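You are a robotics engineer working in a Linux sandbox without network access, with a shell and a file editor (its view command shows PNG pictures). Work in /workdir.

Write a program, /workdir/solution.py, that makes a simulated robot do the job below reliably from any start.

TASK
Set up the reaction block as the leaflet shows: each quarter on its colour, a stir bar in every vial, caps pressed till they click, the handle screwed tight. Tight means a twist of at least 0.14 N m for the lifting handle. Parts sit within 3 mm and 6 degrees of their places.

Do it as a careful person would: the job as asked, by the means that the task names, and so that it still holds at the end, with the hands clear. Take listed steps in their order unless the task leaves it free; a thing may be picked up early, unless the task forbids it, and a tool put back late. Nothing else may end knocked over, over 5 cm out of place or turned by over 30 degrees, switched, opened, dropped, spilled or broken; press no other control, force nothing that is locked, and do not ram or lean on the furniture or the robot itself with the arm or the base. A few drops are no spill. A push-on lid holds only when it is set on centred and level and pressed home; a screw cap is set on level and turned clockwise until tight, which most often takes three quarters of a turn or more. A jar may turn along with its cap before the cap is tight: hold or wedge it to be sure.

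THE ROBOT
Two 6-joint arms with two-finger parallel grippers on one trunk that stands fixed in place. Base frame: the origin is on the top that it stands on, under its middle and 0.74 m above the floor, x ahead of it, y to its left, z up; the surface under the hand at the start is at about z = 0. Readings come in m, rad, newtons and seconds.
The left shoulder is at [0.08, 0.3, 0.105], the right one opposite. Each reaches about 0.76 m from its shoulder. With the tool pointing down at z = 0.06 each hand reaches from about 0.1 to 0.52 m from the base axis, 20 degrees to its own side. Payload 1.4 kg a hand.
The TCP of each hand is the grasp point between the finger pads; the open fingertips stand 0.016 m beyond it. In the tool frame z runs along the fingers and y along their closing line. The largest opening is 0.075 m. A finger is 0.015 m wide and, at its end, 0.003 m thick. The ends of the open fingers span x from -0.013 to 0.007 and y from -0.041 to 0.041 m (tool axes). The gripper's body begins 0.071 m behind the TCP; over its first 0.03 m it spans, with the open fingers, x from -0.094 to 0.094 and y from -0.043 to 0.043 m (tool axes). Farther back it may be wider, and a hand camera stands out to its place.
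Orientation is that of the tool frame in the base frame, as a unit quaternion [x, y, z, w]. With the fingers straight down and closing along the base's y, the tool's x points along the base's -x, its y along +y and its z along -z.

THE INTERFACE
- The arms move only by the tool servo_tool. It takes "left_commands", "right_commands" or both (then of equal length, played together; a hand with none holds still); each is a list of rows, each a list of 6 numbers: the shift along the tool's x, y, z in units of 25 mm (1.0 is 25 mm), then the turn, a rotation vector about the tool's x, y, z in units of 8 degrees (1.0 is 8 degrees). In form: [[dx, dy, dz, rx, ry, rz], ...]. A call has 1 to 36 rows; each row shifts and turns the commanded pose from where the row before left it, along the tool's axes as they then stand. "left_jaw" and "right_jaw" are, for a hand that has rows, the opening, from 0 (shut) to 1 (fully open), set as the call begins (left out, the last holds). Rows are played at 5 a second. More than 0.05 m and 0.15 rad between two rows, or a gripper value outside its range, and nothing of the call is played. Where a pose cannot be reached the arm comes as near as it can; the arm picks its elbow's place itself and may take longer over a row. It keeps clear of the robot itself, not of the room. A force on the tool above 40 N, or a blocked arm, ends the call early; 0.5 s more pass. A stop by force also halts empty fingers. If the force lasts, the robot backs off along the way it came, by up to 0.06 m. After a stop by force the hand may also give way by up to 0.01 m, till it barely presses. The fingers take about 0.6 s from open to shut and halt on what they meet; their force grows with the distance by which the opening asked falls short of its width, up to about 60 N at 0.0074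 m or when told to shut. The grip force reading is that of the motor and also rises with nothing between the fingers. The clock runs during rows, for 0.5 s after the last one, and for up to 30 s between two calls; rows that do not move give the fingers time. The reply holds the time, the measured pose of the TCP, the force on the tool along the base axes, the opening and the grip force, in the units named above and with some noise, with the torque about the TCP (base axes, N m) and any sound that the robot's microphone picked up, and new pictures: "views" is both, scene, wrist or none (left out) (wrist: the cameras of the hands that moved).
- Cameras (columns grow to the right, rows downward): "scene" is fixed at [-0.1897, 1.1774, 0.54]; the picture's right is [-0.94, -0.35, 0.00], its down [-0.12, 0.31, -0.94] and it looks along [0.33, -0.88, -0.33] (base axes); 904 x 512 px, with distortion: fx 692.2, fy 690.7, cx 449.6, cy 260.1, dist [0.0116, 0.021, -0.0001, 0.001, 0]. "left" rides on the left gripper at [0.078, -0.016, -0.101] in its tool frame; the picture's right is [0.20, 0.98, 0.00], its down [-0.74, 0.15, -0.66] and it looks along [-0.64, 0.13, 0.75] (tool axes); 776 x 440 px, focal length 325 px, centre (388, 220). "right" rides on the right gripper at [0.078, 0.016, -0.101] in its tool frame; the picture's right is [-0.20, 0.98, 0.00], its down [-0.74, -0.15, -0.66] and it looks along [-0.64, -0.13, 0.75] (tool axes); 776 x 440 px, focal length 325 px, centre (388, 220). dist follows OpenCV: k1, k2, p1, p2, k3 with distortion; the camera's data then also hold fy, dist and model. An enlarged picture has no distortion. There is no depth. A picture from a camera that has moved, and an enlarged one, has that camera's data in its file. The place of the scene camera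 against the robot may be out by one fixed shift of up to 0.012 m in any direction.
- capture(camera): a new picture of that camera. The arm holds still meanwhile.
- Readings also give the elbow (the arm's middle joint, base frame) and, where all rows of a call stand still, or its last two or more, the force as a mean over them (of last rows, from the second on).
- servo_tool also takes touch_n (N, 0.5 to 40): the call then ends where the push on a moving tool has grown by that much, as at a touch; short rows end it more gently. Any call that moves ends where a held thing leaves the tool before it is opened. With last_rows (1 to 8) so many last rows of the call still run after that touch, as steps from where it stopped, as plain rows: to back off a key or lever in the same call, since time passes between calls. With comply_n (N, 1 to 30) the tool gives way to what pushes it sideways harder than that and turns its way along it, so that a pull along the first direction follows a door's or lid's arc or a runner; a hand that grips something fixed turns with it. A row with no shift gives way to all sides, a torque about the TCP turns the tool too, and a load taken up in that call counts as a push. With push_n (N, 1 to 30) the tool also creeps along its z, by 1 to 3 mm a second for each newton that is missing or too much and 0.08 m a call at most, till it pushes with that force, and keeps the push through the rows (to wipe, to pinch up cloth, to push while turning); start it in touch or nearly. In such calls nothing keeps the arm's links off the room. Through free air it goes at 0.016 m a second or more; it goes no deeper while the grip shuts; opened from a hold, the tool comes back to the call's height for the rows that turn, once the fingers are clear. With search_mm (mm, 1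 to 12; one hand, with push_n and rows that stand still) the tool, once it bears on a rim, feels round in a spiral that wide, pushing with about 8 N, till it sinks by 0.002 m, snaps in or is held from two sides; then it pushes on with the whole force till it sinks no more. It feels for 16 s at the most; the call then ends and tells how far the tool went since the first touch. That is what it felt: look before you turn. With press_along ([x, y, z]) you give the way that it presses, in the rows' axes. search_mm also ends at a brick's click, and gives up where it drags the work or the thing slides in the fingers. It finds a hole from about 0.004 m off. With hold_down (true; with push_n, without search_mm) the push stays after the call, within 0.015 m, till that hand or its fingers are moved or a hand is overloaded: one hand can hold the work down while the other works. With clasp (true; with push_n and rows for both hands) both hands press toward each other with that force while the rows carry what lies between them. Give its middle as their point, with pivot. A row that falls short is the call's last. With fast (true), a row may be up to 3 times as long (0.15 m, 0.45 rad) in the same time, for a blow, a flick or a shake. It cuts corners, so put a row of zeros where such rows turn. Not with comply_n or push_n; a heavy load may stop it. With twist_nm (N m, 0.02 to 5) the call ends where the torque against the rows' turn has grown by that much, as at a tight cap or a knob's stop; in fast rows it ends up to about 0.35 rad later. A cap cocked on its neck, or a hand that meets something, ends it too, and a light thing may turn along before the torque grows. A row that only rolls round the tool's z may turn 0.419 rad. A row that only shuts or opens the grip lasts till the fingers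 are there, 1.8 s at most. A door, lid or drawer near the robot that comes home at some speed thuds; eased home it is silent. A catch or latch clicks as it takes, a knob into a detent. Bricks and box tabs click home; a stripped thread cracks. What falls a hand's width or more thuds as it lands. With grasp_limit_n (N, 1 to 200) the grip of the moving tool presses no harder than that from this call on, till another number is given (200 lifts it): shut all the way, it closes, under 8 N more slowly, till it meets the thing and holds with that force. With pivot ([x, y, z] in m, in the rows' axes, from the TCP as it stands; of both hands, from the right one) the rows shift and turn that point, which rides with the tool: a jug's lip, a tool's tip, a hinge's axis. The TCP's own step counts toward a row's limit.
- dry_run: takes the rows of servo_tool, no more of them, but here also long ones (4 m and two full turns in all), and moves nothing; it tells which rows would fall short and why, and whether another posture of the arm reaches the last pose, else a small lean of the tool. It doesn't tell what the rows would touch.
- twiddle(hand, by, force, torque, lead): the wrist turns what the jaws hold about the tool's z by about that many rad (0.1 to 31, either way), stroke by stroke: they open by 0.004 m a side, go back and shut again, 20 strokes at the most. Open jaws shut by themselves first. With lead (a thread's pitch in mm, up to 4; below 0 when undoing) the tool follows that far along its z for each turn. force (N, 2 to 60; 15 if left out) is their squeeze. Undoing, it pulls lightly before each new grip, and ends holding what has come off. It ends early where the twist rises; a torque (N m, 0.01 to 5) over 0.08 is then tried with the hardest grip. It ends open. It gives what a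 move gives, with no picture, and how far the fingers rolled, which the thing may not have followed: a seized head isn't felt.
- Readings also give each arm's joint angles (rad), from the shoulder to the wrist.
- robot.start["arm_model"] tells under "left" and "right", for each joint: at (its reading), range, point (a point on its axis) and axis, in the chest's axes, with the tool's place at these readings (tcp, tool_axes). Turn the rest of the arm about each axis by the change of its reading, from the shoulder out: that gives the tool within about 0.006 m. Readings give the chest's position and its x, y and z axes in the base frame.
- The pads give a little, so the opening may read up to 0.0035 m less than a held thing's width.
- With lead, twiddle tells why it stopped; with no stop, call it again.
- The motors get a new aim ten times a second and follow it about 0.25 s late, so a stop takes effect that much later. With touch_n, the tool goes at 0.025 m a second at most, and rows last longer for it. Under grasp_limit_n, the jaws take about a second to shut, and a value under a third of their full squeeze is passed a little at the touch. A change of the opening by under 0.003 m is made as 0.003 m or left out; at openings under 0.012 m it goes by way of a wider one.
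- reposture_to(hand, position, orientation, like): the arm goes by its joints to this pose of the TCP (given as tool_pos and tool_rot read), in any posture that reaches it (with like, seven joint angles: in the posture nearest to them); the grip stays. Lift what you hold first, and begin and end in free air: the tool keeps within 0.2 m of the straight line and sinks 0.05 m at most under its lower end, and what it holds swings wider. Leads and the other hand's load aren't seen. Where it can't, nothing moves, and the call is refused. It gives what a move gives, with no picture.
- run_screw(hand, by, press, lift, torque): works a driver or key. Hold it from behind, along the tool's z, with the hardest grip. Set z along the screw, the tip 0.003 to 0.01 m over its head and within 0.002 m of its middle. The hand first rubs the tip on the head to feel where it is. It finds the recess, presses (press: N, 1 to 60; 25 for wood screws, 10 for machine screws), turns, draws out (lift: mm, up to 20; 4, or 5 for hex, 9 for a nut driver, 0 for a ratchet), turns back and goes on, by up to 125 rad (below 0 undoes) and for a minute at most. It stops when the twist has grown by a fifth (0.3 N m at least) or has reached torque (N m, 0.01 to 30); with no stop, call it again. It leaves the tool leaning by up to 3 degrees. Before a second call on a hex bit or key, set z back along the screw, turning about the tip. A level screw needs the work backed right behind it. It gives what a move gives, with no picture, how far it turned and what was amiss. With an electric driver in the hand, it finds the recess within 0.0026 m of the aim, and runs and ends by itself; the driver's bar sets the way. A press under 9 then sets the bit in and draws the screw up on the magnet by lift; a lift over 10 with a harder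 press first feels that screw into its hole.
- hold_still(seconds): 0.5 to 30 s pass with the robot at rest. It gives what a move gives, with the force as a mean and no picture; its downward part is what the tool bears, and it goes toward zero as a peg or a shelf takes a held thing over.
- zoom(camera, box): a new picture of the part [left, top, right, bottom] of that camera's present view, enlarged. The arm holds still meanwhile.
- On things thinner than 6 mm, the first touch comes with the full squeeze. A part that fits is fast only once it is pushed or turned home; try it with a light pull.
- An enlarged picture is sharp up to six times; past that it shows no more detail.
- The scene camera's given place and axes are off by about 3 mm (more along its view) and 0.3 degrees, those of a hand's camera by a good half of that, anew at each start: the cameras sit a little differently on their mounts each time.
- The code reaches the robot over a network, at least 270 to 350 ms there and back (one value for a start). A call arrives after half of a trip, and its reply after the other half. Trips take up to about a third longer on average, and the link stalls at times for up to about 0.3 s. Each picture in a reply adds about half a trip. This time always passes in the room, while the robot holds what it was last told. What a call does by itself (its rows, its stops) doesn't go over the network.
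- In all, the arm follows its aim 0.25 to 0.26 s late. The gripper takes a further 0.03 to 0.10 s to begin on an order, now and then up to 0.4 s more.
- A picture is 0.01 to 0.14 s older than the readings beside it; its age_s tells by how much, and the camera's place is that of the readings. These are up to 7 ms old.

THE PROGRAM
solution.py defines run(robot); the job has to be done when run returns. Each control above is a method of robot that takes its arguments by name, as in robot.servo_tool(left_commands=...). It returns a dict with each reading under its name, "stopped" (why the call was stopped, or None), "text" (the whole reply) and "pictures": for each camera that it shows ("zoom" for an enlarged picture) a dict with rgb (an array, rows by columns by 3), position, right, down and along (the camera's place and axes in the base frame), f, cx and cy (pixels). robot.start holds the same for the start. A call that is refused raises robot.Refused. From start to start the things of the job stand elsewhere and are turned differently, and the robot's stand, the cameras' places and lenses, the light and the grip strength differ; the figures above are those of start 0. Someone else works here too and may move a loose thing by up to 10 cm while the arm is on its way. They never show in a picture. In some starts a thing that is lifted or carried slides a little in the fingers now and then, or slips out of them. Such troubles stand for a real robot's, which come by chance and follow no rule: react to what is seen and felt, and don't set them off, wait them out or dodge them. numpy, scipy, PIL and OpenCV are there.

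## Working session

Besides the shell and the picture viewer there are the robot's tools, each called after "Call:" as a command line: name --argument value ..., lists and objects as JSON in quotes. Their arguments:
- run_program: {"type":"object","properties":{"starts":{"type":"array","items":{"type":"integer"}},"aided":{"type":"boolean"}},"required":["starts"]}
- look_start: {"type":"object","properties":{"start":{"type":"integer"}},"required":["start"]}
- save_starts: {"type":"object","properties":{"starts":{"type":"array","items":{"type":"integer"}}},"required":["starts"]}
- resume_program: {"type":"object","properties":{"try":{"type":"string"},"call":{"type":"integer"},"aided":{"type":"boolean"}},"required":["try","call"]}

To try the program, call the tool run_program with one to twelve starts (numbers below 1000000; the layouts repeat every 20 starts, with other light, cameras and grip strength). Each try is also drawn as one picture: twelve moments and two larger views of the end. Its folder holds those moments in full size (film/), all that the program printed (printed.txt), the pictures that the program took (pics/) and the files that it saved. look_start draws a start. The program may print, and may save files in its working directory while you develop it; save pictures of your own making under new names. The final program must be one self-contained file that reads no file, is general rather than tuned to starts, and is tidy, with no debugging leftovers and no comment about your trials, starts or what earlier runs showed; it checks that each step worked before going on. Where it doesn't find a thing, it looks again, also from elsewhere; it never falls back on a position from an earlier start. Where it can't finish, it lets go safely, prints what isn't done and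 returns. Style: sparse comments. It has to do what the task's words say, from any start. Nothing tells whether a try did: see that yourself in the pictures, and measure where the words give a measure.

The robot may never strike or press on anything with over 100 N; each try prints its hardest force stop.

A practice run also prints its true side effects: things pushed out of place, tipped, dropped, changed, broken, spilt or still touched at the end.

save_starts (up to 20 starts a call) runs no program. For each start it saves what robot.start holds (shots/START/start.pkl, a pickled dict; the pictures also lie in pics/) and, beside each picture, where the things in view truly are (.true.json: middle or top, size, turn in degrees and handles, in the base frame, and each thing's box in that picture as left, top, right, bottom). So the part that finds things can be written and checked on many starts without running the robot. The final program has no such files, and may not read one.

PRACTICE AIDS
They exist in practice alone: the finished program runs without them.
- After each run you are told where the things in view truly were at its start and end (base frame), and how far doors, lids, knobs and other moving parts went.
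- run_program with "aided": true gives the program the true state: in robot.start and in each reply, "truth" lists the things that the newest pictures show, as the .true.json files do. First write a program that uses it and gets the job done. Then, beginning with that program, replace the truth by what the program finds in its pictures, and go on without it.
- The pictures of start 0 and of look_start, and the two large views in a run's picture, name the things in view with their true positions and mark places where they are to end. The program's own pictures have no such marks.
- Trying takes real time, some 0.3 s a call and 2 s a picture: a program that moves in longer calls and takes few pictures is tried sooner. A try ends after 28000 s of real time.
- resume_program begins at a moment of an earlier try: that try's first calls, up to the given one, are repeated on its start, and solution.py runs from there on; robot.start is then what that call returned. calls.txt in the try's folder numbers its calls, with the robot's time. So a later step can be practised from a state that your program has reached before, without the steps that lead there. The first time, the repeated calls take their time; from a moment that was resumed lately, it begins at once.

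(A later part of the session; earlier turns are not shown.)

```bash
cd /workdir; cat src/j_job.py
```

```text
class Moved(Trouble):
    pass


class Hopeless(Exception):
    pass


def postures(part):
    """Poses from which to fit a resting part, how far it may lean off each, and their weights. A cap may lie aslant on a board's edge."""
    if not isinstance(part.shape, Cap) or part.T[2, 2] < 0.85:
        return [(part.T, None, 1)]
    leaning = lambda v: pose(part.middle, turn(v)) @ pose(-part.shape.middle)
    return [(leaning(0 * EZ), DEG, 1.06), (part.T, None, 1)] + [(leaning(v), None, 1) for v in heading(np.arange(5) * 72 * DEG) * 17 * DEG]


class Watch(Cell):
    """Keeps track of the parts: on the table, in the hand and on the holder."""

    def near(self, point, reach):
        return [p for p in self.parts if not isinstance(p.shape, Leaflet) and norm(p.middle - point) < reach + p.shape.bound]

    def stack(self):
        return [self.stirrer] + [seat.part for seats in self.steps.values() for seat in seats if seat.part]

    def marks(self):
        return [p for p in self.stack() if not isinstance(p.shape, Bar)]

    def places(self, shape, centre=None):
        """Where such a part may rest. A stir bar is on its saddle at first, and most likely not if it has to be sought."""
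        P = FLOOR_GRID + 0.003 * EZ
        if isinstance(shape, Bar):
            P[:, 2] = self.level[1] + 0.006 if self.level else 0.015
        P = P[P[:, 0] > 0.09 if centre is None else radius(P - centre) < 0.16]
        skip = [p for p in self.parts[2:] if not p.seat] + [p for p in self.fixtures if isinstance(p.shape, Saddle)]
        return P[self.distance(P[:, None] * [1, 1, 0] + 0.013 * EZ, skip, -1) > 0.004]

    def take_stock(self, views):
        for shape in self.shapes:
            missing = shape.count - sum(p.shape is shape for p in self.parts)
            if missing:
                self.parts += detect(shape, views, [p for p in self.parts if not isinstance(p.shape, Leaflet)], self.places(shape))[:missing]

    def inspect(self, arm, part, earlier=()):
        """Measures a part that is at rest, and the hand against it."""
        view, before = self.look(arm, part.middle + barrel(part.shape.bound + 0.015, [-0.01 * EZ, 0.01 * EZ])), part.T
        views, others, fits = [*earlier, view], [p for p in self.near(part.middle, 0.12) if p is not part], []
        loose = np.array([0.0006, 0.12 * DEG]) * (0.3 + norm(views[0].joints[0] - arm.q))
        for T, lean, bonus in postures(part):
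            for v in views:
                v.place(v.expected)
            part.T = part.expected = T
            part.doubt = part.resting_doubt(0.01, lean)
            part.T = shifted(T, best_shift(views[:1], [part], others, 0.014, np.eye(3)[:2], 29)[0])
            if earlier:
                view.nudge(np.r_[-best_shift([view], [part], others, 0.01, view.cam[:3, :2].T)[0], 0, 0, 0])
            adjust(views, [part], others, 0.003, loose)
            fits.append((closeness(views) * bonus, part.T, view.cam, agreement(view.traces)[0]))
        _, part.T, cam, match = max(fits, key=lambda fit: fit[0])
        part.expected, part.fits = None, fits
        view.place(cam)
        log('inspect', type(part.shape).__name__, match, change(before, part.T) * 1e3, tr(part))
        shot(view, 'inspect')
        if match < 0.42 or not genuine(part, [view]):
            part.T = before
            self.seek(arm, part)
            raise Moved("a part was not where it had been")
        arm.align(view)
        return view

    def seek(self, arm, part, fell=False):
        """Looks for a part round where it was last seen. One that is not found is struck off the list."""
        views, centre, found = [self.look(arm)], part.middle * [1, 1, 0], None
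        others = [p for p in self.near(centre, 0.3) if p is not part]
        for k in range(3):
            q, eyes = self.viewpoints(arm, centre, (0.26, 0.3, 0.34), 0.025, 0.11)
            if not len(q):
                break
            novelty = norm(eyes[:, None] - [v.eye for v in views]).min(1).clip(0, 0.1) - 0.03 * self.dimness(eyes, centre + 0.03 * EZ, [part])
            for goal in q[np.argsort(0.02 * norm(q - arm.angles) - novelty)[:3]]:
                with contextlib.suppress(Trouble):
                    self.travel(arm, goal)
                    views.append(self.look(arm))
                    break
            if not fell or part.shape.paint == "label":
                found = next(iter(detect(part.shape, views, others, self.places(part.shape, centre))), None)
            if k and not found and part.shape.paint != "label":
                found = fallen(part.shape, views, others, centre)
            log('seek', k, found and (found.middle, np.degrees(tilt_of(found.T)), round(found.match, 2)), REC.truth(found or part))
            shot(views[-1], 'seek')
            if found:
                part.T = found.T
                return True
        self.parts.remove(part)
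        return False

    def doubt_grip(self, part, loose=1):
        tool, sway = part.holder.tool, min(part.shape.sway * loose, 6 * DEG)
        doubt = np.diag(np.array([0.002 * loose, 0.001, 0.003 * loose, sway / 2, sway, sway / 2]) ** 2)
        part.doubt = moved_doubt(doubt, tool[:3, :3], part.T[:3, 3] - put(tool, 0.008 * EZ))

    def check_grip(self, view, part, others=()):
        """Measures the part in the hand. If it fits badly, tries whether it has slid and turned between the pads."""
        if isinstance(part.shape, Bar):
            part.match = part.points = 0
            return
        start, arm = part.local, part.holder
        self.doubt_grip(part)
        adjust([view], [part], others, 0.003)
        best = part.match * part.points * 1.15 + 2, part.match, part.local if part.match > 0.4 else start, part.expected
        if part.match < 0.66 and part.points > 15:
            tries = []
            for angle in np.array([0, -5, 5, -10, 10, -16, 16, -23, 23, -30, 30]) * DEG:
                part.local = pose(0.008 * EZ, about(1, angle)) @ pose(-0.008 * EZ) @ start
                part.T = shifted(part.T, best_shift([view], [part], others, 0.009, arm.tool[:3, [0, 2]].T)[0])
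                part.expected = part.local
                self.doubt_grip(part, 2)
                adjust([view], [part], others, 0.002)
                tries.append(round(part.match, 2))
                if part.match > max(0.6, best[1] + 0.03 + 0.1 * abs(angle)) and part.match * part.points > best[0]:
                    best = part.match * part.points * 0.9, part.match, part.local, part.local
            log('SLID?', tries, best[1], change(start, best[2]) * 1e3)
        _, part.match, part.local, part.expected = best
        arm.used = arm.used.moved_to(inv(part.local))

    def align(self, view, reach, loose=()):
        """Measures the hand's camera against what is on the holder, and with that some loose parts."""
        marks, arm = self.marks(), view.arm
        before, load = {p: p.local for p in [*marks, *loose]}, [arm.held] if arm.held else []
        if reach > 0.004:
            view.nudge(np.r_[-best_shift([view], marks, load, 2 * reach)[0], 0, 0, 0])
        adjust([view], [*marks, *loose], load, min(reach, 0.004), (reach * 0.7, 0.4 * DEG))
        match, count = agreement(t for t in view.traces if t.part in marks)
        log('align', match, count, 'cam', change(arm.tool, view.tool) * 1e3)
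        if match < 0.4:
            shot(view, 'lost')
            for p, local in before.items():
                p.local = local
            self.follow_holder(arm)
            raise Moved("the holder was not where it had been")
        for p in marks[1:]:
            p.seat.confine()
        arm.align(view)

    def look_at_seat(self, arm, seat, part, wide=False):
        if wide or seat.below.part is self.stirrer:
            around = put(self.stirrer.T, RIM * EZ) + barrel(0.08, [0 * EZ])
        else:
            around = put(seat.T, seat.entry * EZ) + barrel(0.045, [0 * EZ])
        return self.look(arm, np.vstack([around, put(part.T, skin(part.shape))]))

    def register(self, arm, seat, reach, wide=False):
        """Measures the seat and the part in the hand in one picture."""
        view, before = self.look_at_seat(arm, seat, arm.held, wide), arm.held.local
        self.align(view, reach)
        traces = view.traces
        self.check_grip(view, arm.held, self.marks())
        view.traces = view.traces + traces
        log('held', arm.held.match, arm.held.points, change(before, arm.held.local) * 1e3, tr(arm.held, seat.below.part))
        shot(view, 'register')

    def follow_holder(self, arm):
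        """Looks whether the stirrer has been pushed, and if so where to."""
        centre, stack, marks, load = self.stirrer.T, self.stack(), self.marks(), [arm.held] if arm.held else []
        arm.drift, before, fits = np.zeros(6), {p: p.T for p in stack}, []
        self.withdraw(arm)
        view = self.look_down(arm, put(centre, RIM * EZ), 0.2, stack)
        for T in (centre, holder_guess(view, centre, [p.shape.paint for p in stack])):
            view.update()
            cam = view.cam
            for p in stack:
                p.T = T @ inv(centre) @ before[p]
            view.nudge(np.r_[-best_shift([view], marks, load, 0.012)[0], 0, 0, 0])
            adjust([view], marks, load, 0.004, (0.005, 1.5 * DEG))
            fits.append((agreement(view.traces)[0] + 0.08 * (T is centre), cam @ inv(view.cam) @ self.stirrer.T))
        match, T = max(fits, key=lambda fit: fit[0])
        T = pose(put(T, RIM * EZ) * [1, 1, 0] + centre[2, 3] * EZ, about(2, yaw_of(T)))
        log('follow holder', [round(f[0], 2) for f in fits], change(centre, T) * 1e3)
        shot(view, 'follow')
        for p in stack:
            p.T = (T @ inv(centre) if match > 0.58 else np.eye(4)) @ before[p]

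    def sits(self, view, seat, part):
        """Measures a part that has been let go. Tells whether it rests in its seat."""
        start, fits = shifted(part.T, (seat.T - part.T)[2, 3] * EZ), []
        part.T, part.doubt = start, doubts(0.0015, 2.5 * DEG, part.shape.spin, 0.003)
        self.align(view, 0.004, [part])
        fits.append((part.match + 0.08, part.points, part.T))
        for lean in [0 * EZ, *heading(np.arange(4) * np.pi / 2) * 5 * DEG] if part.match < 0.8 else []:
            part.T, part.doubt = nudged(start, np.r_[0.004 * EZ, lean]), doubts(0.003, 5 * DEG, part.shape.spin, 0.003)
            adjust([view], [part], self.marks(), 0.003, (0.0002, 0.05 * DEG))
            fits.append((part.match, part.points, part.T))
        part.match, part.points, part.T = max(fits, key=lambda fit: fit[0])
        off = inv(seat.T) @ part.T
        log('verify', off[:3, 3] * 1e3, np.degrees([tilt_of(off), yaw_of(off)]), [round(f[0], 2) for f in fits], part.points, REC.truth(part))
        shot(view, 'verify')
        low, level = (0.002, 3 * DEG) if isinstance(part.shape, (Ring, Quarter)) else (0.003, 5.5 * DEG)
        return part.match > 0.5 and part.points > 20 and off[2, 3] < low and tilt_of(off) < level and radius(off[:3, 3]) < 0.003

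    def verify(self, arm, seat, part):
        if self.sits(self.look_at_seat(arm, seat, part), seat, part):
            return
        if self.sits(self.look_down(arm, put(seat.T, seat.entry * EZ), part.shape.bound + 0.03, [part]), seat, part):
            return
        if part.match < 0.5:
            self.seek(arm, part, True)
        raise Trouble("a part did not come to rest in its seat")

    def floor_contrast(self, view, vial):
        """How uneven the vial's floor looks through its mouth."""
        P = grid(np.arange(-10, 11) * 1e-3, np.arange(-10, 11) * 1e-3, [0.004])
        eye = put(inv(vial.T), view.eye)
        P = put(vial.T, P[(radius(P) < 0.0095) & (radius(P + (eye - P) * (Vial.height - 0.004) / eye[2]) < 0.0115)])
        P = P[view.open_at(view.pixel(P)) & ~hidden(P, view.eye, [(p.shape, p.T) for p in self.marks() if isinstance(p.shape, Handle)])]
        light = tones(view.sample(view.pixel(P), cv2.GaussianBlur(view.smooth, (0, 0), view.f / 800)))[:, 0]
        log('floor points', len(P), np.degrees(np.arccos(unit(eye)[2])))
        return np.ptp(np.percentile(light, [4, 96])) if len(P) > 60 else 0.0

    def verify_bar(self, arm, seat, part):
        """Looks into the vial, and round about if it seems empty."""
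        vial = seat.below.part
        part.T = vial.T @ pose(0.005 * EZ)
        view = self.look_down(arm, part.middle, 0.04, [vial, part])
        self.align(view, 0.005)
        contrast = self.floor_contrast(view, vial)
        log('bar', contrast, REC.truth(part))
        shot(view, 'bar')
        if contrast < 0.2:
            if self.seek(arm, part, True):
                raise Trouble("a stir bar missed its vial")
            self.parts.append(part)


class Job(Watch):
    def prepare(self):
        self.find_stirrer()
        self.learn_arms()
        self.parts.append(find_leaflet(self.views, self.stirrer) or Part(Leaflet(), pose(self.stirrer.T[:3, 3] + 0.14 * EX)))
        self.steps = leaflet_steps(self.stirrer)
        shapes = dict.fromkeys(seat.shape for seats in self.steps.values() for seat in seats)
        self.shapes = sorted(shapes, key=lambda shape: (shape.paint == "label", isinstance(shape, (Probe, Bar))))
        self.take_stock(self.views)
        self.level = level_map(self.views, [p for p in self.parts if p.shape.paint != "label" and p is not self.parts[1]])
        for part in self.parts:
            if isinstance(part.shape, (Probe, Handle)):
                self.fixtures.append(Part(Post(0.006, 0.03 if isinstance(part.shape, Probe) else 0.014), pose(part.T[:3, 3])))
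            if isinstance(part.shape, Bar):
                self.fixtures.append(Part(Saddle(), pose(part.middle * [1, 1, 0], about(2, yaw_of(part.T)))))
            log('found', type(part.shape).__name__, part.middle * 1e3, np.degrees(tilt_of(part.T)))
        self.ground = 0.012

    def take(self, part, move):
        arm, grip, shape, tcp = move.arm, move.grip, part.shape, np.zeros(3)
        arm.drift, start, twist, rise = np.zeros(6), part.middle, inv(part.T) @ move.source, source(part).rise
        grasp = lambda back: shifted(part.T @ twist @ grip.T, (part.T @ twist)[:3, :3] @ grip.back * back)
        arm.aim = grasp(0)

        def inspect(*earlier):
            view = self.inspect(arm, part, earlier)
            if differ(arm.aim, grasp(0), 0.006, 5 * DEG):
                station = source(part)
                station.poses = (part.T @ twist)[None]
                if norm(start - part.middle) > 0.015 or rate(self, arm, part, station, [grip])[0][0] > move.cost + 1.5:
                    raise Moved("a part had shifted")
            return view

        views = [inspect()] if self.approach(arm, grasp(HOVER), part.middle, grip.opening) else []
        self.travel(arm, inverse(arm.base, grasp(HOVER)), grip.opening)
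        inspect(*views)
        arm.glide(grasp(0.022))
        arm.settle(grasp(0.022), within=0.0015)
        arm.glide(grasp(0), 0.008, free=False)
        miss = arm.miss(grasp(0), tcp)
< truncated lines 274-278 >
...es higher than it seemed.
            part.T = shifted(part.T, (arm.miss(grasp(0), tcp)[2] - 0.002) * EZ)
            arm.relax()
        off = put(inv(arm.tool), grasp(0)[:3, 3])
        if norm(off) < 0.004:
            arm.grip(0, grasp_limit_n=shape.squeeze)
            log('gap', arm.gap, grip.width)
        if not -0.0009 - 8e-5 * shape.squeeze < arm.gap - grip.width < 0.003:
            part.T = shifted(part.T, -0.004 * EZ * (arm.gap < grip.width))
            arm.grip(grip.opening)
            arm.glide(grasp(HOVER))
            raise Trouble("the grip failed")
        part.T = arm.tool @ pose(off * [1, 0, 1]) @ inv(grip.T)
        part.hand_to(arm)
        arm.held, arm.held_gap, arm.used, part.tried = part, arm.gap, grip, None
        arm.glide(shifted(arm.tool, rise * (part.T[:3, 2] if isinstance(shape, Probe) and part.T[2, 2] > 0.9 else EZ)))

    def release(self, arm):
        part, grip = arm.held, arm.used
        back = part.T[:3, :3] @ grip.back
        part.hand_to(None)
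        arm.held = None
        arm.grip(grip.opening)
        arm.glide(shifted(arm.tool, back * HOVER))

    def holding(self, arm, station):
        """The best pose for the part in the hand at that station."""
        cost, poses = rate(self, arm, arm.held, station, [arm.used])
        if not np.isfinite(cost[0]):
            raise Trouble("the place is out of reach with this grip")
        arm.aim = poses[0] @ arm.used.T
        return poses[0]

    def weigh_up(self, arm):
        view = self.look(arm, arm.held.middle + barrel(arm.held.shape.bound + 0.015, [-0.01 * EZ, 0.01 * EZ]))
        self.check_grip(view, arm.held, [p for p in self.near(arm.held.middle, 0.1) if p is not arm.held])
        log('in hand', arm.held.match, arm.held.points, tr(arm.held))
        shot(view, 'in hand')

    def put_down(self, arm, station):
        part, T = arm.held, self.holding(arm, station)
        self.travel(arm, inverse(arm.base, shifted(T, station.rise * EZ) @ inv(part.local)))
        self.weigh_up(arm)
        T = self.holding(arm, station)
        self.travel(arm, inverse(arm.base, shifted(T, station.rise * EZ) @ inv(part.local)))
        arm.glide(shifted(T, 0.008 * EZ) @ inv(part.local))
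        for depth in (0.003, 0.006, 0.009):
            goal = shifted(T, -depth * EZ) @ inv(part.local)
            arm.glide(goal, 0.004, free=False)
            log('put down', depth, arm.miss(goal, np.zeros(3)) * 1e3, arm.wrench)
            if arm.miss(goal, np.zeros(3))[2] > 0.003:
                break
        arm.relax()
        self.release(arm)
        part.T = station.after.poses[0]

    def empty(self, arm):
        """Puts down what the hand holds."""
        part = arm.held
        spots = self.free_spots([part])
        stations = rests(part.shape, spots, 0) + rests(part.shape, spots, 180) * (not isinstance(part.shape, Bar))
        costs = [rate(self, arm, part, s, [arm.used])[0][0] + 6 * ramp(s.after.poses[0, 2, 2], 1, 0.9) + 2 * (s.after is not s) for s in stations]
        if not np.isfinite(min(costs, default=np.inf)):
            raise Trouble("there is no place to put a part down")
        self.put_down(arm, stations[np.argmin(costs)])

    def recover(self, arm):
        """Looks for the part that the hand has lost."""
        part = arm.held
        part.hand_to(None)
        arm.held = None
        log('LOST', type(part.shape).__name__, part.middle * 1e3)
        part.T = shifted(part.T, min(0, 0.003 - underside(part.shape, part.T)) * EZ)
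        arm.grip(arm.used.opening)
        self.withdraw(arm)
        self.seek(arm, part, True)

    def line_up(self, arm, seat, aside):
        """Brings the part in the hand over its seat. Returns the tool's pose for each height of the part above that."""
        part, station = arm.held, seat.station()
        spin = pose(part.shape.bias * EX) @ inv(seat.T) @ (self.first_stroke if isinstance(seat.shape, Handle) else self.holding)(arm, station)
        offset = aside.real * np.cross(arm.aim[:3, 1], EZ) + aside.imag * arm.aim[:3, 1] * [1, 1, 0]
        over = lambda height: shifted(seat.T @ spin, height * EZ + offset) @ inv(part.local)
        planned = over(station.rise)
        if self.approach(arm, planned, put(self.stirrer.T, RIM * EZ)):
            self.register(arm, seat, 0.006, True)
        for k, height in enumerate([station.rise] + [seat.entry + 0.004] * 3):
            if differ(planned, over(station.rise), 0.012, 7 * DEG):
                raise Moved("the part slid in the fingers")
            if not k:
                self.travel(arm, inverse(arm.base, over(height)))
            arm.settle(over(height), part.local[:3, 3], 0.0015, 2)
            before = arm.miss(over(height), part.local[:3, 3])
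            self.register(arm, seat, 0.002 if k else 0.005)
            miss = arm.miss(over(height), part.local[:3, 3])
            log('line up', k, miss * 1e3, np.degrees(change(arm.tool, over(height))[3:]))
            if k and norm(miss - before) < 0.001:
                break
        arm.settle(over(height), part.local[:3, 3], 0.0007, 5)
        return over

    def sink(self, arm, over, height, push=0):
        """Lowers the part to that height, and stirs it about if it catches. Returns the height that it has got to."""
        reached = lambda: arm.miss(over(0), arm.held.local[:3, 3])[2]
        arm.glide(over(height), 0.005, free=False, push=push)
        for size in (0.0015, 0.003):
            log('sink', height, arm.miss(over(0), arm.held.local[:3, 3]) * 1e3, arm.wrench)
            if reached() > height + 0.003:
                ring = heading(np.arange(13) * np.pi / 4) * size * ramp(np.arange(13), 12, 9)[:, None]
                path = inverse(arm.base, np.array([shifted(over(reached()), d) for d in ring]))
                arm.follow(path, 0.004, free=False, push=min((reached() - height) / 0.003, 2.5))
                arm.glide(over(height), 0.005, free=False, push=push)
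            else:
                break
        return reached()

    def lower(self, arm, seat, over):
        """Brings the part into the mouth of its seat, and on as far as the fingers can follow. Tells whether it is in."""
        shape, early, inside = seat.shape, arm.used.early, seat.entry - 0.003
        if isinstance(shape, Bar):
            arm.settle(over(0), arm.held.local[:3, 3])
            log('bar over', arm.miss(over(0), arm.held.local[:3, 3]) * 1e3)
            return norm(arm.miss(over(0), arm.held.local[:3, 3])) < 0.003
        height = self.sink(arm, over, max(seat.entry - shape.lead, early))
        if early + 0.002 < height < inside and shape.fall:
            height = self.sink(arm, over, early, 0.7)
        log('lowered', height)
        return height < min(inside, shape.fall or 1)

    def enter(self, arm, seat, aside=0):
        """Brings the part into its seat. Each new attempt aims a little otherwise: ahead of the hand, or (imaginary) to its side."""
        for attempt, shift in enumerate([0, 1, -1, 1j, -1j, 0, 2, 1 + 1j, 1 - 1j][:9 if isinstance(seat.shape, (Handle, Probe)) else 4]):
            try:
                over = self.line_up(arm, seat, aside + 0.0009 * shift)
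                if self.lower(arm, seat, over):
                    arm.held.tried = seat
                    return over
                arm.glide(over(seat.station().rise), free=False)
                if attempt:
                    raise Trouble("a part caught on its seat")
            except Moved as moved:
                log('TROUBLE', moved)
            except Trouble as trouble:
                log('TROUBLE', trouble)
                arm.failed.append(arm.aim)
                self.withdraw(arm)
                self.weigh_up(arm)
        raise Trouble("a part did not go in")

    def insert(self, arm, seat):
        part = arm.held
        if isinstance(part.shape, Cap):
            self.click_on(arm, seat)
        elif isinstance(part.shape, Handle):
            self.screw(arm, self.enter(arm, seat, 0.001))
        else:
            self.enter(arm, seat)
            if not isinstance(part.shape, Bar):
                arm.relax()
        self.release(arm)
        if isinstance(part.shape, Bar):
            self.verify_bar(arm, seat, part)
        elif not isinstance(part.shape, (Handle, Cap)):
            self.verify(arm, seat, part)
        part.seat, seat.part = seat, part
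        if not isinstance(part.shape, Bar):
            seat.confine()

    def press(self, arm, over, clicks):
        """Bears straight down, harder and harder till it clicks, and steers against the hand's sliding aside."""
        point, steer = arm.held.local[:3, 3], np.zeros(6)
        height = lambda: arm.miss(over(0), point)[2]
        for force in (4, 7, 10, 13, 16, 20, 24, 28):
            if self.clicks > clicks or height() < -0.009:
                break
            q = inverse(arm.base, over(height()))
            arm.bear(arm.motor_angles(q), arm.give(q, force * DOWN, point) + force * steer)
            steer += 0.6 * (inverse(arm.base, over(height())) - arm.angles) / max(force, 6)
            log('press', force, arm.miss(over(0), point) * 1e3, np.degrees(change(over(0), arm.tool)[3:]), arm.wrench, arm.gap)
        arm.relax()

    def click_on(self, arm, seat):
        """Presses the cap on. One that does not click is lifted off, and tried again a little to either side."""
        clicks = self.clicks
        for aside in (0, 0, 0.0025, -0.0025):
            over = self.enter(arm, seat, aside)
            self.press(arm, over, clicks)
            if self.clicks > clicks:
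                return
            log('TROUBLE no click')
            arm.glide(over(seat.station().rise), free=False)
        raise Trouble("a cap did not click")

    def strokes(self, arm, T, local):
        """Turns of the handle, running clockwise, over the widest range that is free."""
        angles = np.arange(180, -181, -5) * DEG
        tools = T @ pose(R=about(2, angles)) @ inv(local)
        q = inverse(arm.base, tools)
        good = (arm.leeway(q) > 0.04) & (abs(q[:, 4]) < 0.7)
        good[good] = self.clearance(arm, q[good], arm.used.opening, skip=[arm.held]) > 0.004
        runs = [list(run) for ok, run in itertools.groupby(range(len(q)), good.__getitem__) if ok]
        return angles[min(runs, key=lambda run: abs(np.array(run) - 36).min())] if runs else angles[36:37]

    def first_stroke(self, arm, station):
        T = self.holding(arm, station)
        angles = self.strokes(arm, T, arm.held.local)
        station.poses = T @ pose(R=about(2, angles[angles < max(61 * DEG, angles[-1] + DEG)][:6]))
        return self.holding(arm, station)

    def screw(self, arm, over):
        """Turns the handle, stroke by stroke, till the twist stops it twice running, the second time with a fresh grip."""
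        local, T = arm.held.local, over(0) @ arm.held.local
        angles = self.strokes(arm, T, local)
        turned = lambda: yaw_of(inv(T) @ arm.held.T)
        path = lambda angles: inverse(arm.base, shifted(T, 0.002 * EZ) @ pose(R=about(2, angles)) @ inv(local))
        stroke, total, stalls = angles[angles < max(1e-3, angles[-1] + DEG)][:28], 0, 0
        log('strokes', np.degrees(angles[[0, -1]]), arm.held.T[:3, 3] * 1e3)
        while total < 50 and stalls < 5:
            arm.follow(path(stroke), 0.012 if stalls else 0.025, free=False, push=1, twist_nm=0.2)
            gain = stroke[0] - turned()
            stalls = ((stalls if gain < 20 * DEG else 0) + 1) * ("torque" in (arm.stopped or ""))
            total += max(gain, 0.3)
            log('stroke', total / 2 / np.pi, np.degrees(gain), (arm.held.T - T)[:3, 3] * 1e3, arm.wrench, arm.gap)
            if stalls > 1 and total > 5 * np.pi:
                return arm.relax()
            stroke = angles[max(0, abs(angles).argmin() - 8):][:28]
            arm.grip(arm.used.opening)
            arm.follow(path(np.linspace(turned(), stroke[0], 20)))
            arm.grip(0, grasp_limit_n=Handle.squeeze)
        self.release(arm)
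        raise Hopeless("the handle jammed on its thread") if stalls else Trouble("the handle did not get tight")

    def fetch(self, seat):
        """Takes a part for the seat, and brings it there or to a place on the way."""
        loose = lambda: [p for p in self.parts if p.shape is seat.shape and not p.seat]
        for aside in (14, -14):
            if not loose():
                self.survey(aside)
                self.take_stock(self.views)
        if not loose():
            raise Hopeless("a part was not found")
        part, move = plan(self, [p for p in loose() if p.astray()] or loose(), seat.station())
        log('PLAN', type(seat.shape).__name__, seat.shape.paint, move.cost, move.arm.name, part.middle * 1e3, 'tilt', np.degrees(np.arccos(-move.grip.T[2, 2])),
            '' if move.station.final else 'relay', move.station.poses[0][:3, 3] * 1e3)
        if not np.isfinite(move.cost):
            raise Hopeless("a part is out of reach")
        self.take(part, move)
        if move.station.final:
            self.insert(move.arm, seat)
        else:
            self.put_down(move.arm, move.station)

    def fill(self, seat):
        failure = "a part could not be seated"
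        for _ in range(12):
            holding = [arm for arm in self.arms if arm.held]
            try:
                try:
                    self.empty(*holding) if holding else self.fetch(seat)
                except Slipped:
                    self.recover(*[arm for arm in self.arms if arm.held])
            except Trouble as trouble:
                failure = trouble
                log('TROUBLE', trouble)
                for arm in self.arms:
                    if arm.aim is not None and not isinstance(trouble, Moved):
                        arm.failed.append(arm.aim)
            for arm in self.arms:
                arm.aim = None
            if seat.part:
                return
        raise Hopeless(failure)

    def work(self):
        self.prepare()
        for seats in self.steps.values():
            while not all(seat.part for seat in seats):
                checkpoint(self)
                self.fill(hardest(self, [seat for seat in seats if not seat.part]))

    def stand_down(self):
        """Leaves both hands empty and clear of the work."""
        for arm in self.arms:
            for step in (self.empty, self.empty, self.release):
                with contextlib.suppress(Trouble, Slipped):
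                    if arm.held:
                        step(arm)
        for arm in self.arms:
            with contextlib.suppress(Trouble):
                self.park(arm)


def run(robot):
    job = Job(robot)
    try:
        job.work()
    except (Trouble, Hopeless) as reason:
        log(traceback.format_exc())
        undone = [name for name, seats in job.steps.items() if not all(seat.part for seat in seats)]
        print(f"Stopped because {reason}. Not done: {', '.join(undone) or 'any of the steps'}.")
    finally:
        job.stand_down()
```

```bash
cd /workdir; sed -n 268,282p src/j_job.py; cat src/a_kin.py src/e_arm.py
```

```text
        self.travel(arm, inverse(arm.base, grasp(HOVER)), grip.opening)
        inspect(*views)
        arm.glide(grasp(0.022))
        arm.settle(grasp(0.022), within=0.0015)
        arm.glide(grasp(0), 0.008, free=False)
        miss = arm.miss(grasp(0), tcp)
        for within in (0.002, 0.002, 0.0028, 0.0028) if norm(miss) < 0.006 else ():
            arm.settle(grasp(0), within=within, tries=1)
        log('at grasp', miss * 1e3, arm.miss(grasp(0), tcp) * 1e3, arm.wrench)
        if 0.0025 < arm.miss(grasp(0), tcp)[2] < 0.008:
            # The fingertips have met the ground, so the part lies higher than it seemed.
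            part.T = shifted(part.T, (arm.miss(grasp(0), tcp)[2] - 0.002) * EZ)
            arm.relax()
        off = put(inv(arm.tool), grasp(0)[:3, 3])
        if norm(off) < 0.004:
import contextlib
import copy
import functools
import itertools

import cv2
import numpy as np
from scipy.optimize import least_squares
from scipy.spatial.transform import Rotation

DEG = np.pi / 180
EX, EY, EZ = np.eye(3)

# Arm joints: azimuth, shoulder, elbow, wrist pitch, wrist yaw, roll.
SHOULDER = (0.02, 0.1051)
UPPER, FORE, WRIST, TOOL = 0.264, (0.245, 0.06), 0.074, np.array([0.044, 0, 0.1663])
LOW = np.array([-2.5, -1.2, 0.72, -1.5, -1.45, -2.05])
HIGH = np.array([2.5, 2.0, 3.0, 1.536, 1.45, 2.05])
TOOL_AXES = np.array([[0.0, 0, 1], [0, 1, 0], [-1, 0, 0]])


def unit(v):
    return v / np.maximum(np.linalg.norm(v, axis=-1, keepdims=True), 1e-12)


def norm(v):
    return np.linalg.norm(v, axis=-1)


def wrap(a):
    return (a + np.pi) % (2 * np.pi) - np.pi


def grid(*axes):
    return np.stack(np.meshgrid(*axes, indexing="ij"), -1).reshape(-1, len(axes)).astype(float)


def turn(v):
    return cv2.Rodrigues(np.asarray(v, float))[0]


def turn_of(R):
    return Rotation.from_matrix(R).as_rotvec()


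def about(axis, angle):
    c, s = np.cos(angle), np.sin(angle)
    i, j = (axis + 1) % 3, (axis + 2) % 3
    R = np.zeros(np.shape(angle) + (3, 3))
    R[..., axis, axis] = 1
    R[..., i, i] = R[..., j, j] = c
    R[..., j, i], R[..., i, j] = s, -s
    return R


def pose(p=(0, 0, 0), R=np.eye(3)):
    T = np.zeros(np.broadcast_shapes(np.shape(p)[:-1], np.shape(R)[:-2]) + (4, 4))
    T[..., :3, :3], T[..., :3, 3], T[..., 3, 3] = R, p, 1
    return T


def spins(step, span=360):
    return pose(R=about(2, np.arange(0, span, step) * DEG))


def inv(T):
    return np.linalg.inv(T)


def put(T, P):
    return P @ np.swapaxes(T[..., :3, :3], -1, -2) + (T[..., None, :3, 3] if T.ndim > 2 else T[:3, 3])


def shifted(T, d):
    T = T.copy()
    T[..., :3, 3] += d
    return T


def nudged(T, x):
    return pose(T[:3, 3] + x[:3], turn(x[3:]) @ T[:3, :3])


def change(A, B):
    return np.r_[B[:3, 3] - A[:3, 3], turn_of(B[:3, :3] @ A[:3, :3].T)]


def differ(A, B, shift, angle):
    return norm(change(A, B) / np.repeat([shift, angle], 3)) > 1


def yaw_of(T):
    return np.arctan2(T[1, 0], T[0, 0])


def tilt_of(T):
    return np.arccos(np.clip(T[2, 2], -1, 1))


def heading(a):
    return np.stack([np.cos(a), np.sin(a), 0 * a], -1)


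def links(base, q):
    """Poses of upper arm, forearm, wrist link and tool for joint angles q (..., 6)."""
    q = np.asarray(q, float)
    Z = about(2, q[..., 0])
    upper = pose(base + Z @ [SHOULDER[0], 0, SHOULDER[1]], Z @ about(1, q[..., 1]))
    fore = upper @ pose([0, 0, UPPER], about(1, q[..., 2] - np.pi / 2))
    wrist = fore @ pose([FORE[0], 0, FORE[1]], about(1, q[..., 3]))
    hand = wrist @ pose([WRIST, 0, 0], about(2, q[..., 4]) @ about(0, q[..., 5]))
    return upper, fore, wrist, hand @ pose(TOOL_AXES @ TOOL, TOOL_AXES)


def forward(base, q):
    return links(base, q)[3]


def inverse(base, T):
    W = T[..., :3, 3] - T[..., :3, :3] @ TOOL - base
    azimuth = np.arctan2(W[..., 1], W[..., 0])
    M = about(2, -azimuth) @ T[..., :3, :3] @ TOOL_AXES.T
    pitch = np.arctan2(-M[..., 2, 0], M[..., 0, 0])
    r = np.hypot(W[..., 0], W[..., 1]) - SHOULDER[0] - WRIST * np.cos(pitch)
    h = W[..., 2] - SHOULDER[1] + WRIST * np.sin(pitch)
    fore = np.hypot(*FORE)
    bend = np.arccos(np.clip((r * r + h * h - UPPER ** 2 - fore ** 2) / (2 * UPPER * fore), -1, 1))
    shoulder = np.arctan2(r, h) - np.arctan2(fore * np.sin(bend), UPPER + fore * np.cos(bend))
    elbow = bend + np.arctan2(FORE[1], FORE[0])
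    return np.stack([azimuth, shoulder, elbow, wrap(pitch - shoulder - elbow + np.pi / 2),
                     np.arcsin(np.clip(M[..., 1, 0], -1, 1)), np.arctan2(-M[..., 1, 2], M[..., 1, 1])], -1)


def leeway(q):
    return np.minimum(q - LOW, HIGH - q).min(-1)


def aimed(base, p, tilt=0.0, roll=0.0, side=0.0):
    """Tool pose at p, leaning away from the arm's base by tilt and to its left by side."""
    Z = about(2, np.arctan2(p[1] - base[1], p[0] - base[0]))
    return pose(p, Z @ about(1, -tilt) @ about(0, side) @ np.diag([-1.0, 1, -1]) @ about(2, roll))




DOWN, CLOCKWISE = -np.eye(6)[[2, 5]]
# Doubt about each joint's zero, its sag under gravity and its play, and about the camera's mount.
MODEL_DOUBT = np.r_[[3 * DEG] * 6, np.array([1e-4, 0.04, 0.04, 0.15, 0.4, 0.2]) * DEG, np.array([0.06] + [0.03] * 5) * DEG,
                    [0.0015] * 3, [0.25 * DEG] * 3]
MODEL_USUAL = np.r_[np.zeros(6), np.array([0, 0.07, 0.04, 0.3, 0.7, 0.3]) * DEG, np.array([0.12] + [0.03] * 5) * DEG, np.zeros(6)]


def torques(base, q, point, wrench):
    """What a force and a torque at that point do to each joint."""
    upper, fore, wrist, tool = links(base, q)
    yaw_point = put(wrist, EX * WRIST)
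    points = np.array([base, upper[:3, 3], fore[:3, 3], wrist[:3, 3], yaw_point, yaw_point])
    axes = np.array([EZ, upper[:3, 1], upper[:3, 1], upper[:3, 1], wrist[:3, 2], tool[:3, 2]])
    return ((np.cross(np.asarray(point)[..., None, :] - points, wrench[:3]) + wrench[3:]) * axes).sum(-1)


def gravity_torques(base, q):
    upper, fore, wrist, tool = links(base, q)
    centres = [(upper + fore)[:3, 3] / 2, (fore + wrist)[:3, 3] / 2, put(wrist, EX * WRIST), put(tool, np.array([-0.035, 0, -0.09]))]
    masses = np.array([1.2, 1.0, 0.5, 0.9])[:, None] * (np.arange(6) <= np.array([1, 2, 3, 5])[:, None])
    return (masses * torques(base, q, centres, 9.8 * DOWN)).sum(0)


class Model:
    """Where the hand and its camera truly are, given what the motors read."""

    def __init__(self, name, start):
        self.name, self.side = name, 1 if name == "left" else -1
        self.base = np.array([0.06, 0.3 * self.side, 0])
        self.mount = pose([0.0776, -0.016 * self.side, -0.101], about(2, (90 - 11.72 * self.side) * DEG) @ about(0, -41.07 * DEG))
        self.params, self.link, self.drift, self.balance = MODEL_USUAL.copy(), None, np.zeros(6), np.ones(3, np.float32)
        self.read(start)
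        picture = start["pictures"][name]
        self.optics, view = (picture["f"], picture["cx"], picture["cy"]), View(picture, self)
        fingers = np.median(view.smooth[cv2.erode(np.uint8(~view.free), np.ones((15, 15))) > 0], axis=0) + 1
        self.balance = np.float32(fingers.mean() / fingers)

    def read(self, reply):
        a = reply[self.name + "_joint angles"]
        self.q = np.array([-self.side * a[0], a[1], a[3], a[4], self.side * (a[5] - np.pi / 2), -self.side * a[6]])
        self.link = self.q if self.link is None else np.clip(self.link, self.q - 0.002, self.q + 0.002)
        self.gap = reply[self.name + "_finger_gap"]
        self.wrench = np.r_[reply[self.name + "_force"], reply[self.name + "_wrist_torque"]]

    def joints(self):
        return self.q, gravity_torques(self.base, self.q), (self.q - self.link) / 0.002

    def true_angles(self, joints):
        q, torque, play = joints
        return q + self.params[:6] + self.params[6:12] * torque - self.params[12:18] * play + self.drift

    def true_pose(self, joints):
        return forward(self.base, self.true_angles(joints))

    @property
    def angles(self):
        return self.true_angles(self.joints())

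    @property
    def tool(self):
        return forward(self.base, self.angles)

    @property
    def lens(self):
        return nudged(self.mount, self.params[18:])


def calibrate(arms, stirrer, sightings):
    """Fits both arms' models and the stirrer's place to the camera poses that were measured against the stirrer."""
    start, n = stirrer.T, len(MODEL_USUAL)
    doubt = np.r_[MODEL_DOUBT, MODEL_DOUBT, 0.1, 0.1, 0.001, 0.1 * DEG, 0.1 * DEG, 1.0]

    def misfit(x):
        for k, arm in enumerate(arms):
            arm.params = MODEL_USUAL + (x * doubt)[k * n:k * n + n]
        stirrer.T = nudged(start, (x * doubt)[-6:])
        return np.array([weight @ change(arm.true_pose(joints) @ arm.lens, stirrer.T @ seen) for arm, joints, seen, weight in sightings])

    x = np.r_[np.concatenate([arm.params - MODEL_USUAL for arm in arms]), np.zeros(6)] / doubt
    for scale in (30, 10, 4, 4):
        r = misfit(x)
        trust = 1 / np.sqrt(1 + (norm(r) / scale) ** 2)[:, None]
        J = np.array([((misfit(x + 1e-4 * e) - r) * trust).ravel() / 1e-4 for e in np.eye(len(x))]).T
        x = x - np.linalg.solve(J.T @ J + np.eye(len(x)), J.T @ (r * trust).ravel() + x)
    return norm(misfit(x))


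def sighting(view, stirrer):
    noise = view.spread * 2 + np.diag(np.repeat([0.0004, 0.08 * DEG], 3) ** 2)
    return view.arm, view.joints, inv(stirrer.T) @ view.cam, np.linalg.inv(np.linalg.cholesky(noise))


FRICTION = np.array([4.7, 8.5, 9.2, 6.5, 4, 4.7]) * 1e-3
LEAST_MOVE = np.array([0.8, 0.8, 0.9, 1.3, 1.8, 4]) * 1e-3
SAG = np.array([0, 0, -0.002, 0, 0, 0])
STIFFNESS = np.array([80, 80, 80, 10, 10, 10])
OPEN = 0.075


class Trouble(Exception):
    pass


class Slipped(Exception):
    pass


def eased(length, step):
    """Marks along a way, with the steps short at its start and shorter still at its end."""
    for n in itertools.count(1):
        steps = np.minimum(step, np.minimum(0.014 * np.arange(1, n + 1), 0.003 * 2.3 ** np.arange(n)[::-1].clip(0, 9)))
        if steps.sum() >= length:
            return np.r_[0, np.cumsum(steps)] * length / steps.sum()


class Arm(Model):
    """Moves along paths of true joint angles, and learns how far its joints trail their commands."""

    def __init__(self, cell, name):
        super().__init__(name, cell.robot.start)
        self.cell, self.held, self.jaw, self.stopped, self.aim, self.failed = cell, None, OPEN, None, None, []
        self.command, self.strain, self.sense = self.q.copy(), 0, np.zeros(6)
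        self.sag, self.friction = SAG.copy(), FRICTION.copy()

    def motor_angles(self, q):
        return q - self.params[:6] - self.params[6:12] * gravity_torques(self.base, q - self.params[:6]) - self.drift

    def leeway(self, q):
        return leeway(q - self.params[:6]) - 0.02

    def give(self, q, wrench, point=np.zeros(3)):
        """How far the joints yield when that point of the tool's frame exerts this force and torque."""
        return torques(self.base, q, put(forward(self.base, q), point), wrench) / STIFFNESS

    def strides(self, path):
        """The shift and the turn of the tool from each point of a path to the next."""
        tools = forward(self.base, path)
        D = inv(tools[:-1]) @ tools[1:]
        return D[:, :3, 3], turn_of(D[:, :3, :3])

    def play(self, commands, jaw=None, **options):
        if jaw is not None:
            self.jaw, options[self.name + "_jaw"] = jaw, float(np.clip(jaw / OPEN, 0, 1))
        marks = np.vstack([self.command, np.clip(commands, LOW - 0.1 * np.eye(6)[2], HIGH - 0.004)])
        shifts, turns = self.strides(marks)
        splits = np.maximum(norm(shifts) / 0.046, norm(turns) / 0.143).astype(int)
        commands = np.vstack([np.linspace(a, b, n + 2)[1:] for a, b, n in zip(marks, marks[1:], splits)])
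        for k in range(0, len(commands), 36):
            shifts, turns = self.strides(np.vstack([self.command, commands[k:k + 36]]))
            reply = self.cell.call("servo_tool", **{self.name + "_commands": np.c_[shifts / 0.025, turns / (8 * DEG)].tolist()}, **options)
            self.command = commands[k:k + 36][-1]
            self.stopped = reply["stopped"] or next((f"out of reach: {reply[key]}" for key in reply if "out of reach" in key), None)
            if self.stopped:
                log('STOPPED', self.stopped[:130])
                self.command, self.strain, self.sense = self.q.copy(), 0, np.zeros(6)
                break
        if self.held and (self.gap < self.held_gap - 0.005 or "left the tool" in (self.stopped or "")):
            raise Slipped("a part slipped out of the fingers")

    def bear(self, q, strain, step=0.006):
        """Commands these motor angles and some more, whether or not the arm can follow."""
        command, self.strain, self.sense = q + self.sag + strain, strain, np.zeros(6)
        shifts, turns = self.strides(np.array([self.command, command]))
        self.play(np.linspace(self.command, command, 2 + int(max(norm(shifts[0]), 0.25 * norm(turns[0])) / step))[1:])

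    def follow(self, path, step=0.035, free=True, push=0, **options):
        path = np.vstack([self.angles, path])
        shifts, turns = self.strides(path)
        effort = np.maximum.reduce([norm(shifts), norm(turns) * 0.28, abs(np.diff(path, axis=0)).max(1) * 0.28])
        time = np.r_[0, np.cumsum(effort + 1e-9)]
        path = np.array([np.interp(eased(time[-1], step), time, column) for column in path.T]).T
        idle = self.q + self.sag
        command = np.clip(self.command - self.strain, idle - 1.5 * self.friction, idle + 1.5 * self.friction)
        commands, rest, sense = [], path[0], np.zeros(6)
        for q in path[1:]:
            moves = abs(q - rest) > LEAST_MOVE
            sense, rest = np.where(moves, np.sign(q - rest), sense), np.where(moves, q, rest)
            command = np.where(moves, self.motor_angles(q) + self.sag + sense * (self.friction + self.params[12:18]), command)
            self.strain = self.give(q, push * DOWN, self.held.local[:3, 3]) if push else 0
            commands.append(command + self.strain)
        self.sense = np.where(sense, sense, self.sense)
        self.play(np.array(commands), **options)
        if free and not self.stopped:
            self.learn(sense)

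    def glide(self, T, step=0.012, **options):
        """Moves the tool in a straight line. Where the wrist is at its end, the tool leans instead."""
        start = self.tool
        d = change(start, T)
        shares = np.linspace(0, 1, 2 + int(max(norm(d[:3]) / 0.005, norm(d[3:]) / 0.03)))[1:]
        tools = np.array([nudged(start, d * s) for s in shares])
        q = inverse(self.base, tools)
        q[:, 3] = np.minimum(q[:, 3], HIGH[3] + self.params[3] - 0.01)
        self.follow(inverse(self.base, pose(tools[:, :3, 3], forward(self.base, q)[:, :3, :3])), step, **options)

    def miss(self, T, point):
        """How far a point of the tool's frame is from where it would be with the tool at T."""
        return put(self.tool, point) - put(T, point)

    def trim(self, T):
        """Adds what is missing to the command. A joint that has to turn back first crosses most of its band of friction."""
        error = np.clip(inverse(self.base, T) - self.angles, -0.03, 0.03)
        sense = np.sign(error) * (abs(error) > LEAST_MOVE)
        command = self.command + abs(sense) * (0.7 * error + (sense - self.sense) * (0.75 * self.friction + self.params[12:18]))
        self.sense = np.where(sense, sense, self.sense)
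        self.play(np.linspace(self.command, command, 3)[1:])

    def settle(self, T, point=np.zeros(3), within=0.001, tries=3):
        for k in range(tries):
            miss = self.miss(T, point)
            if norm(miss * [1, 1, 0.5]) > within:
                (self.glide if norm(miss) > 0.003 and k < 2 else self.trim)(T)

    def relax(self):
        self.bear(self.q, 0, 0.012)

    def grip(self, opening, **options):
        self.play(self.command[None], opening, **options)

    def align(self, view):
        self.drift = self.drift + inverse(self.base, view.tool) - self.true_angles(view.joints)
        view.update()

    def learn(self, sense):
        surplus = np.clip(self.command - self.q - self.sag - sense * self.friction, -0.007, 0.007) * abs(sense)
        self.sag += 0.5 * surplus
        self.friction = np.clip(self.friction + 0.15 * sense * surplus, 0.5 * FRICTION, 1.6 * FRICTION)
        excess = self.sag - np.clip(self.sag, SAG - 0.006, SAG + 0.006)
        self.sag, self.command = self.sag - excess, self.command - excess

    def wariness(self, tools):
        """Added costs for tool poses like those at which something has gone wrong, and for closing along the same line there."""
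        alike = lambda T: ramp(norm(((tools - T)[..., :3, :] * [1, 1, 1, 8]).reshape(tools.shape[:-2] + (12,))), 0.7, 0.2)
        in_line = lambda T: (norm(tools[..., :3, 3] - T[:3, 3]) < 0.025) * (tools[..., :3, 1] @ T[:3, 1]) ** 4
        return sum(0.7 * alike(T) for T in self.failed) + sum(0.3 * in_line(T) for arm in self.cell.arms for T in arm.failed)
```

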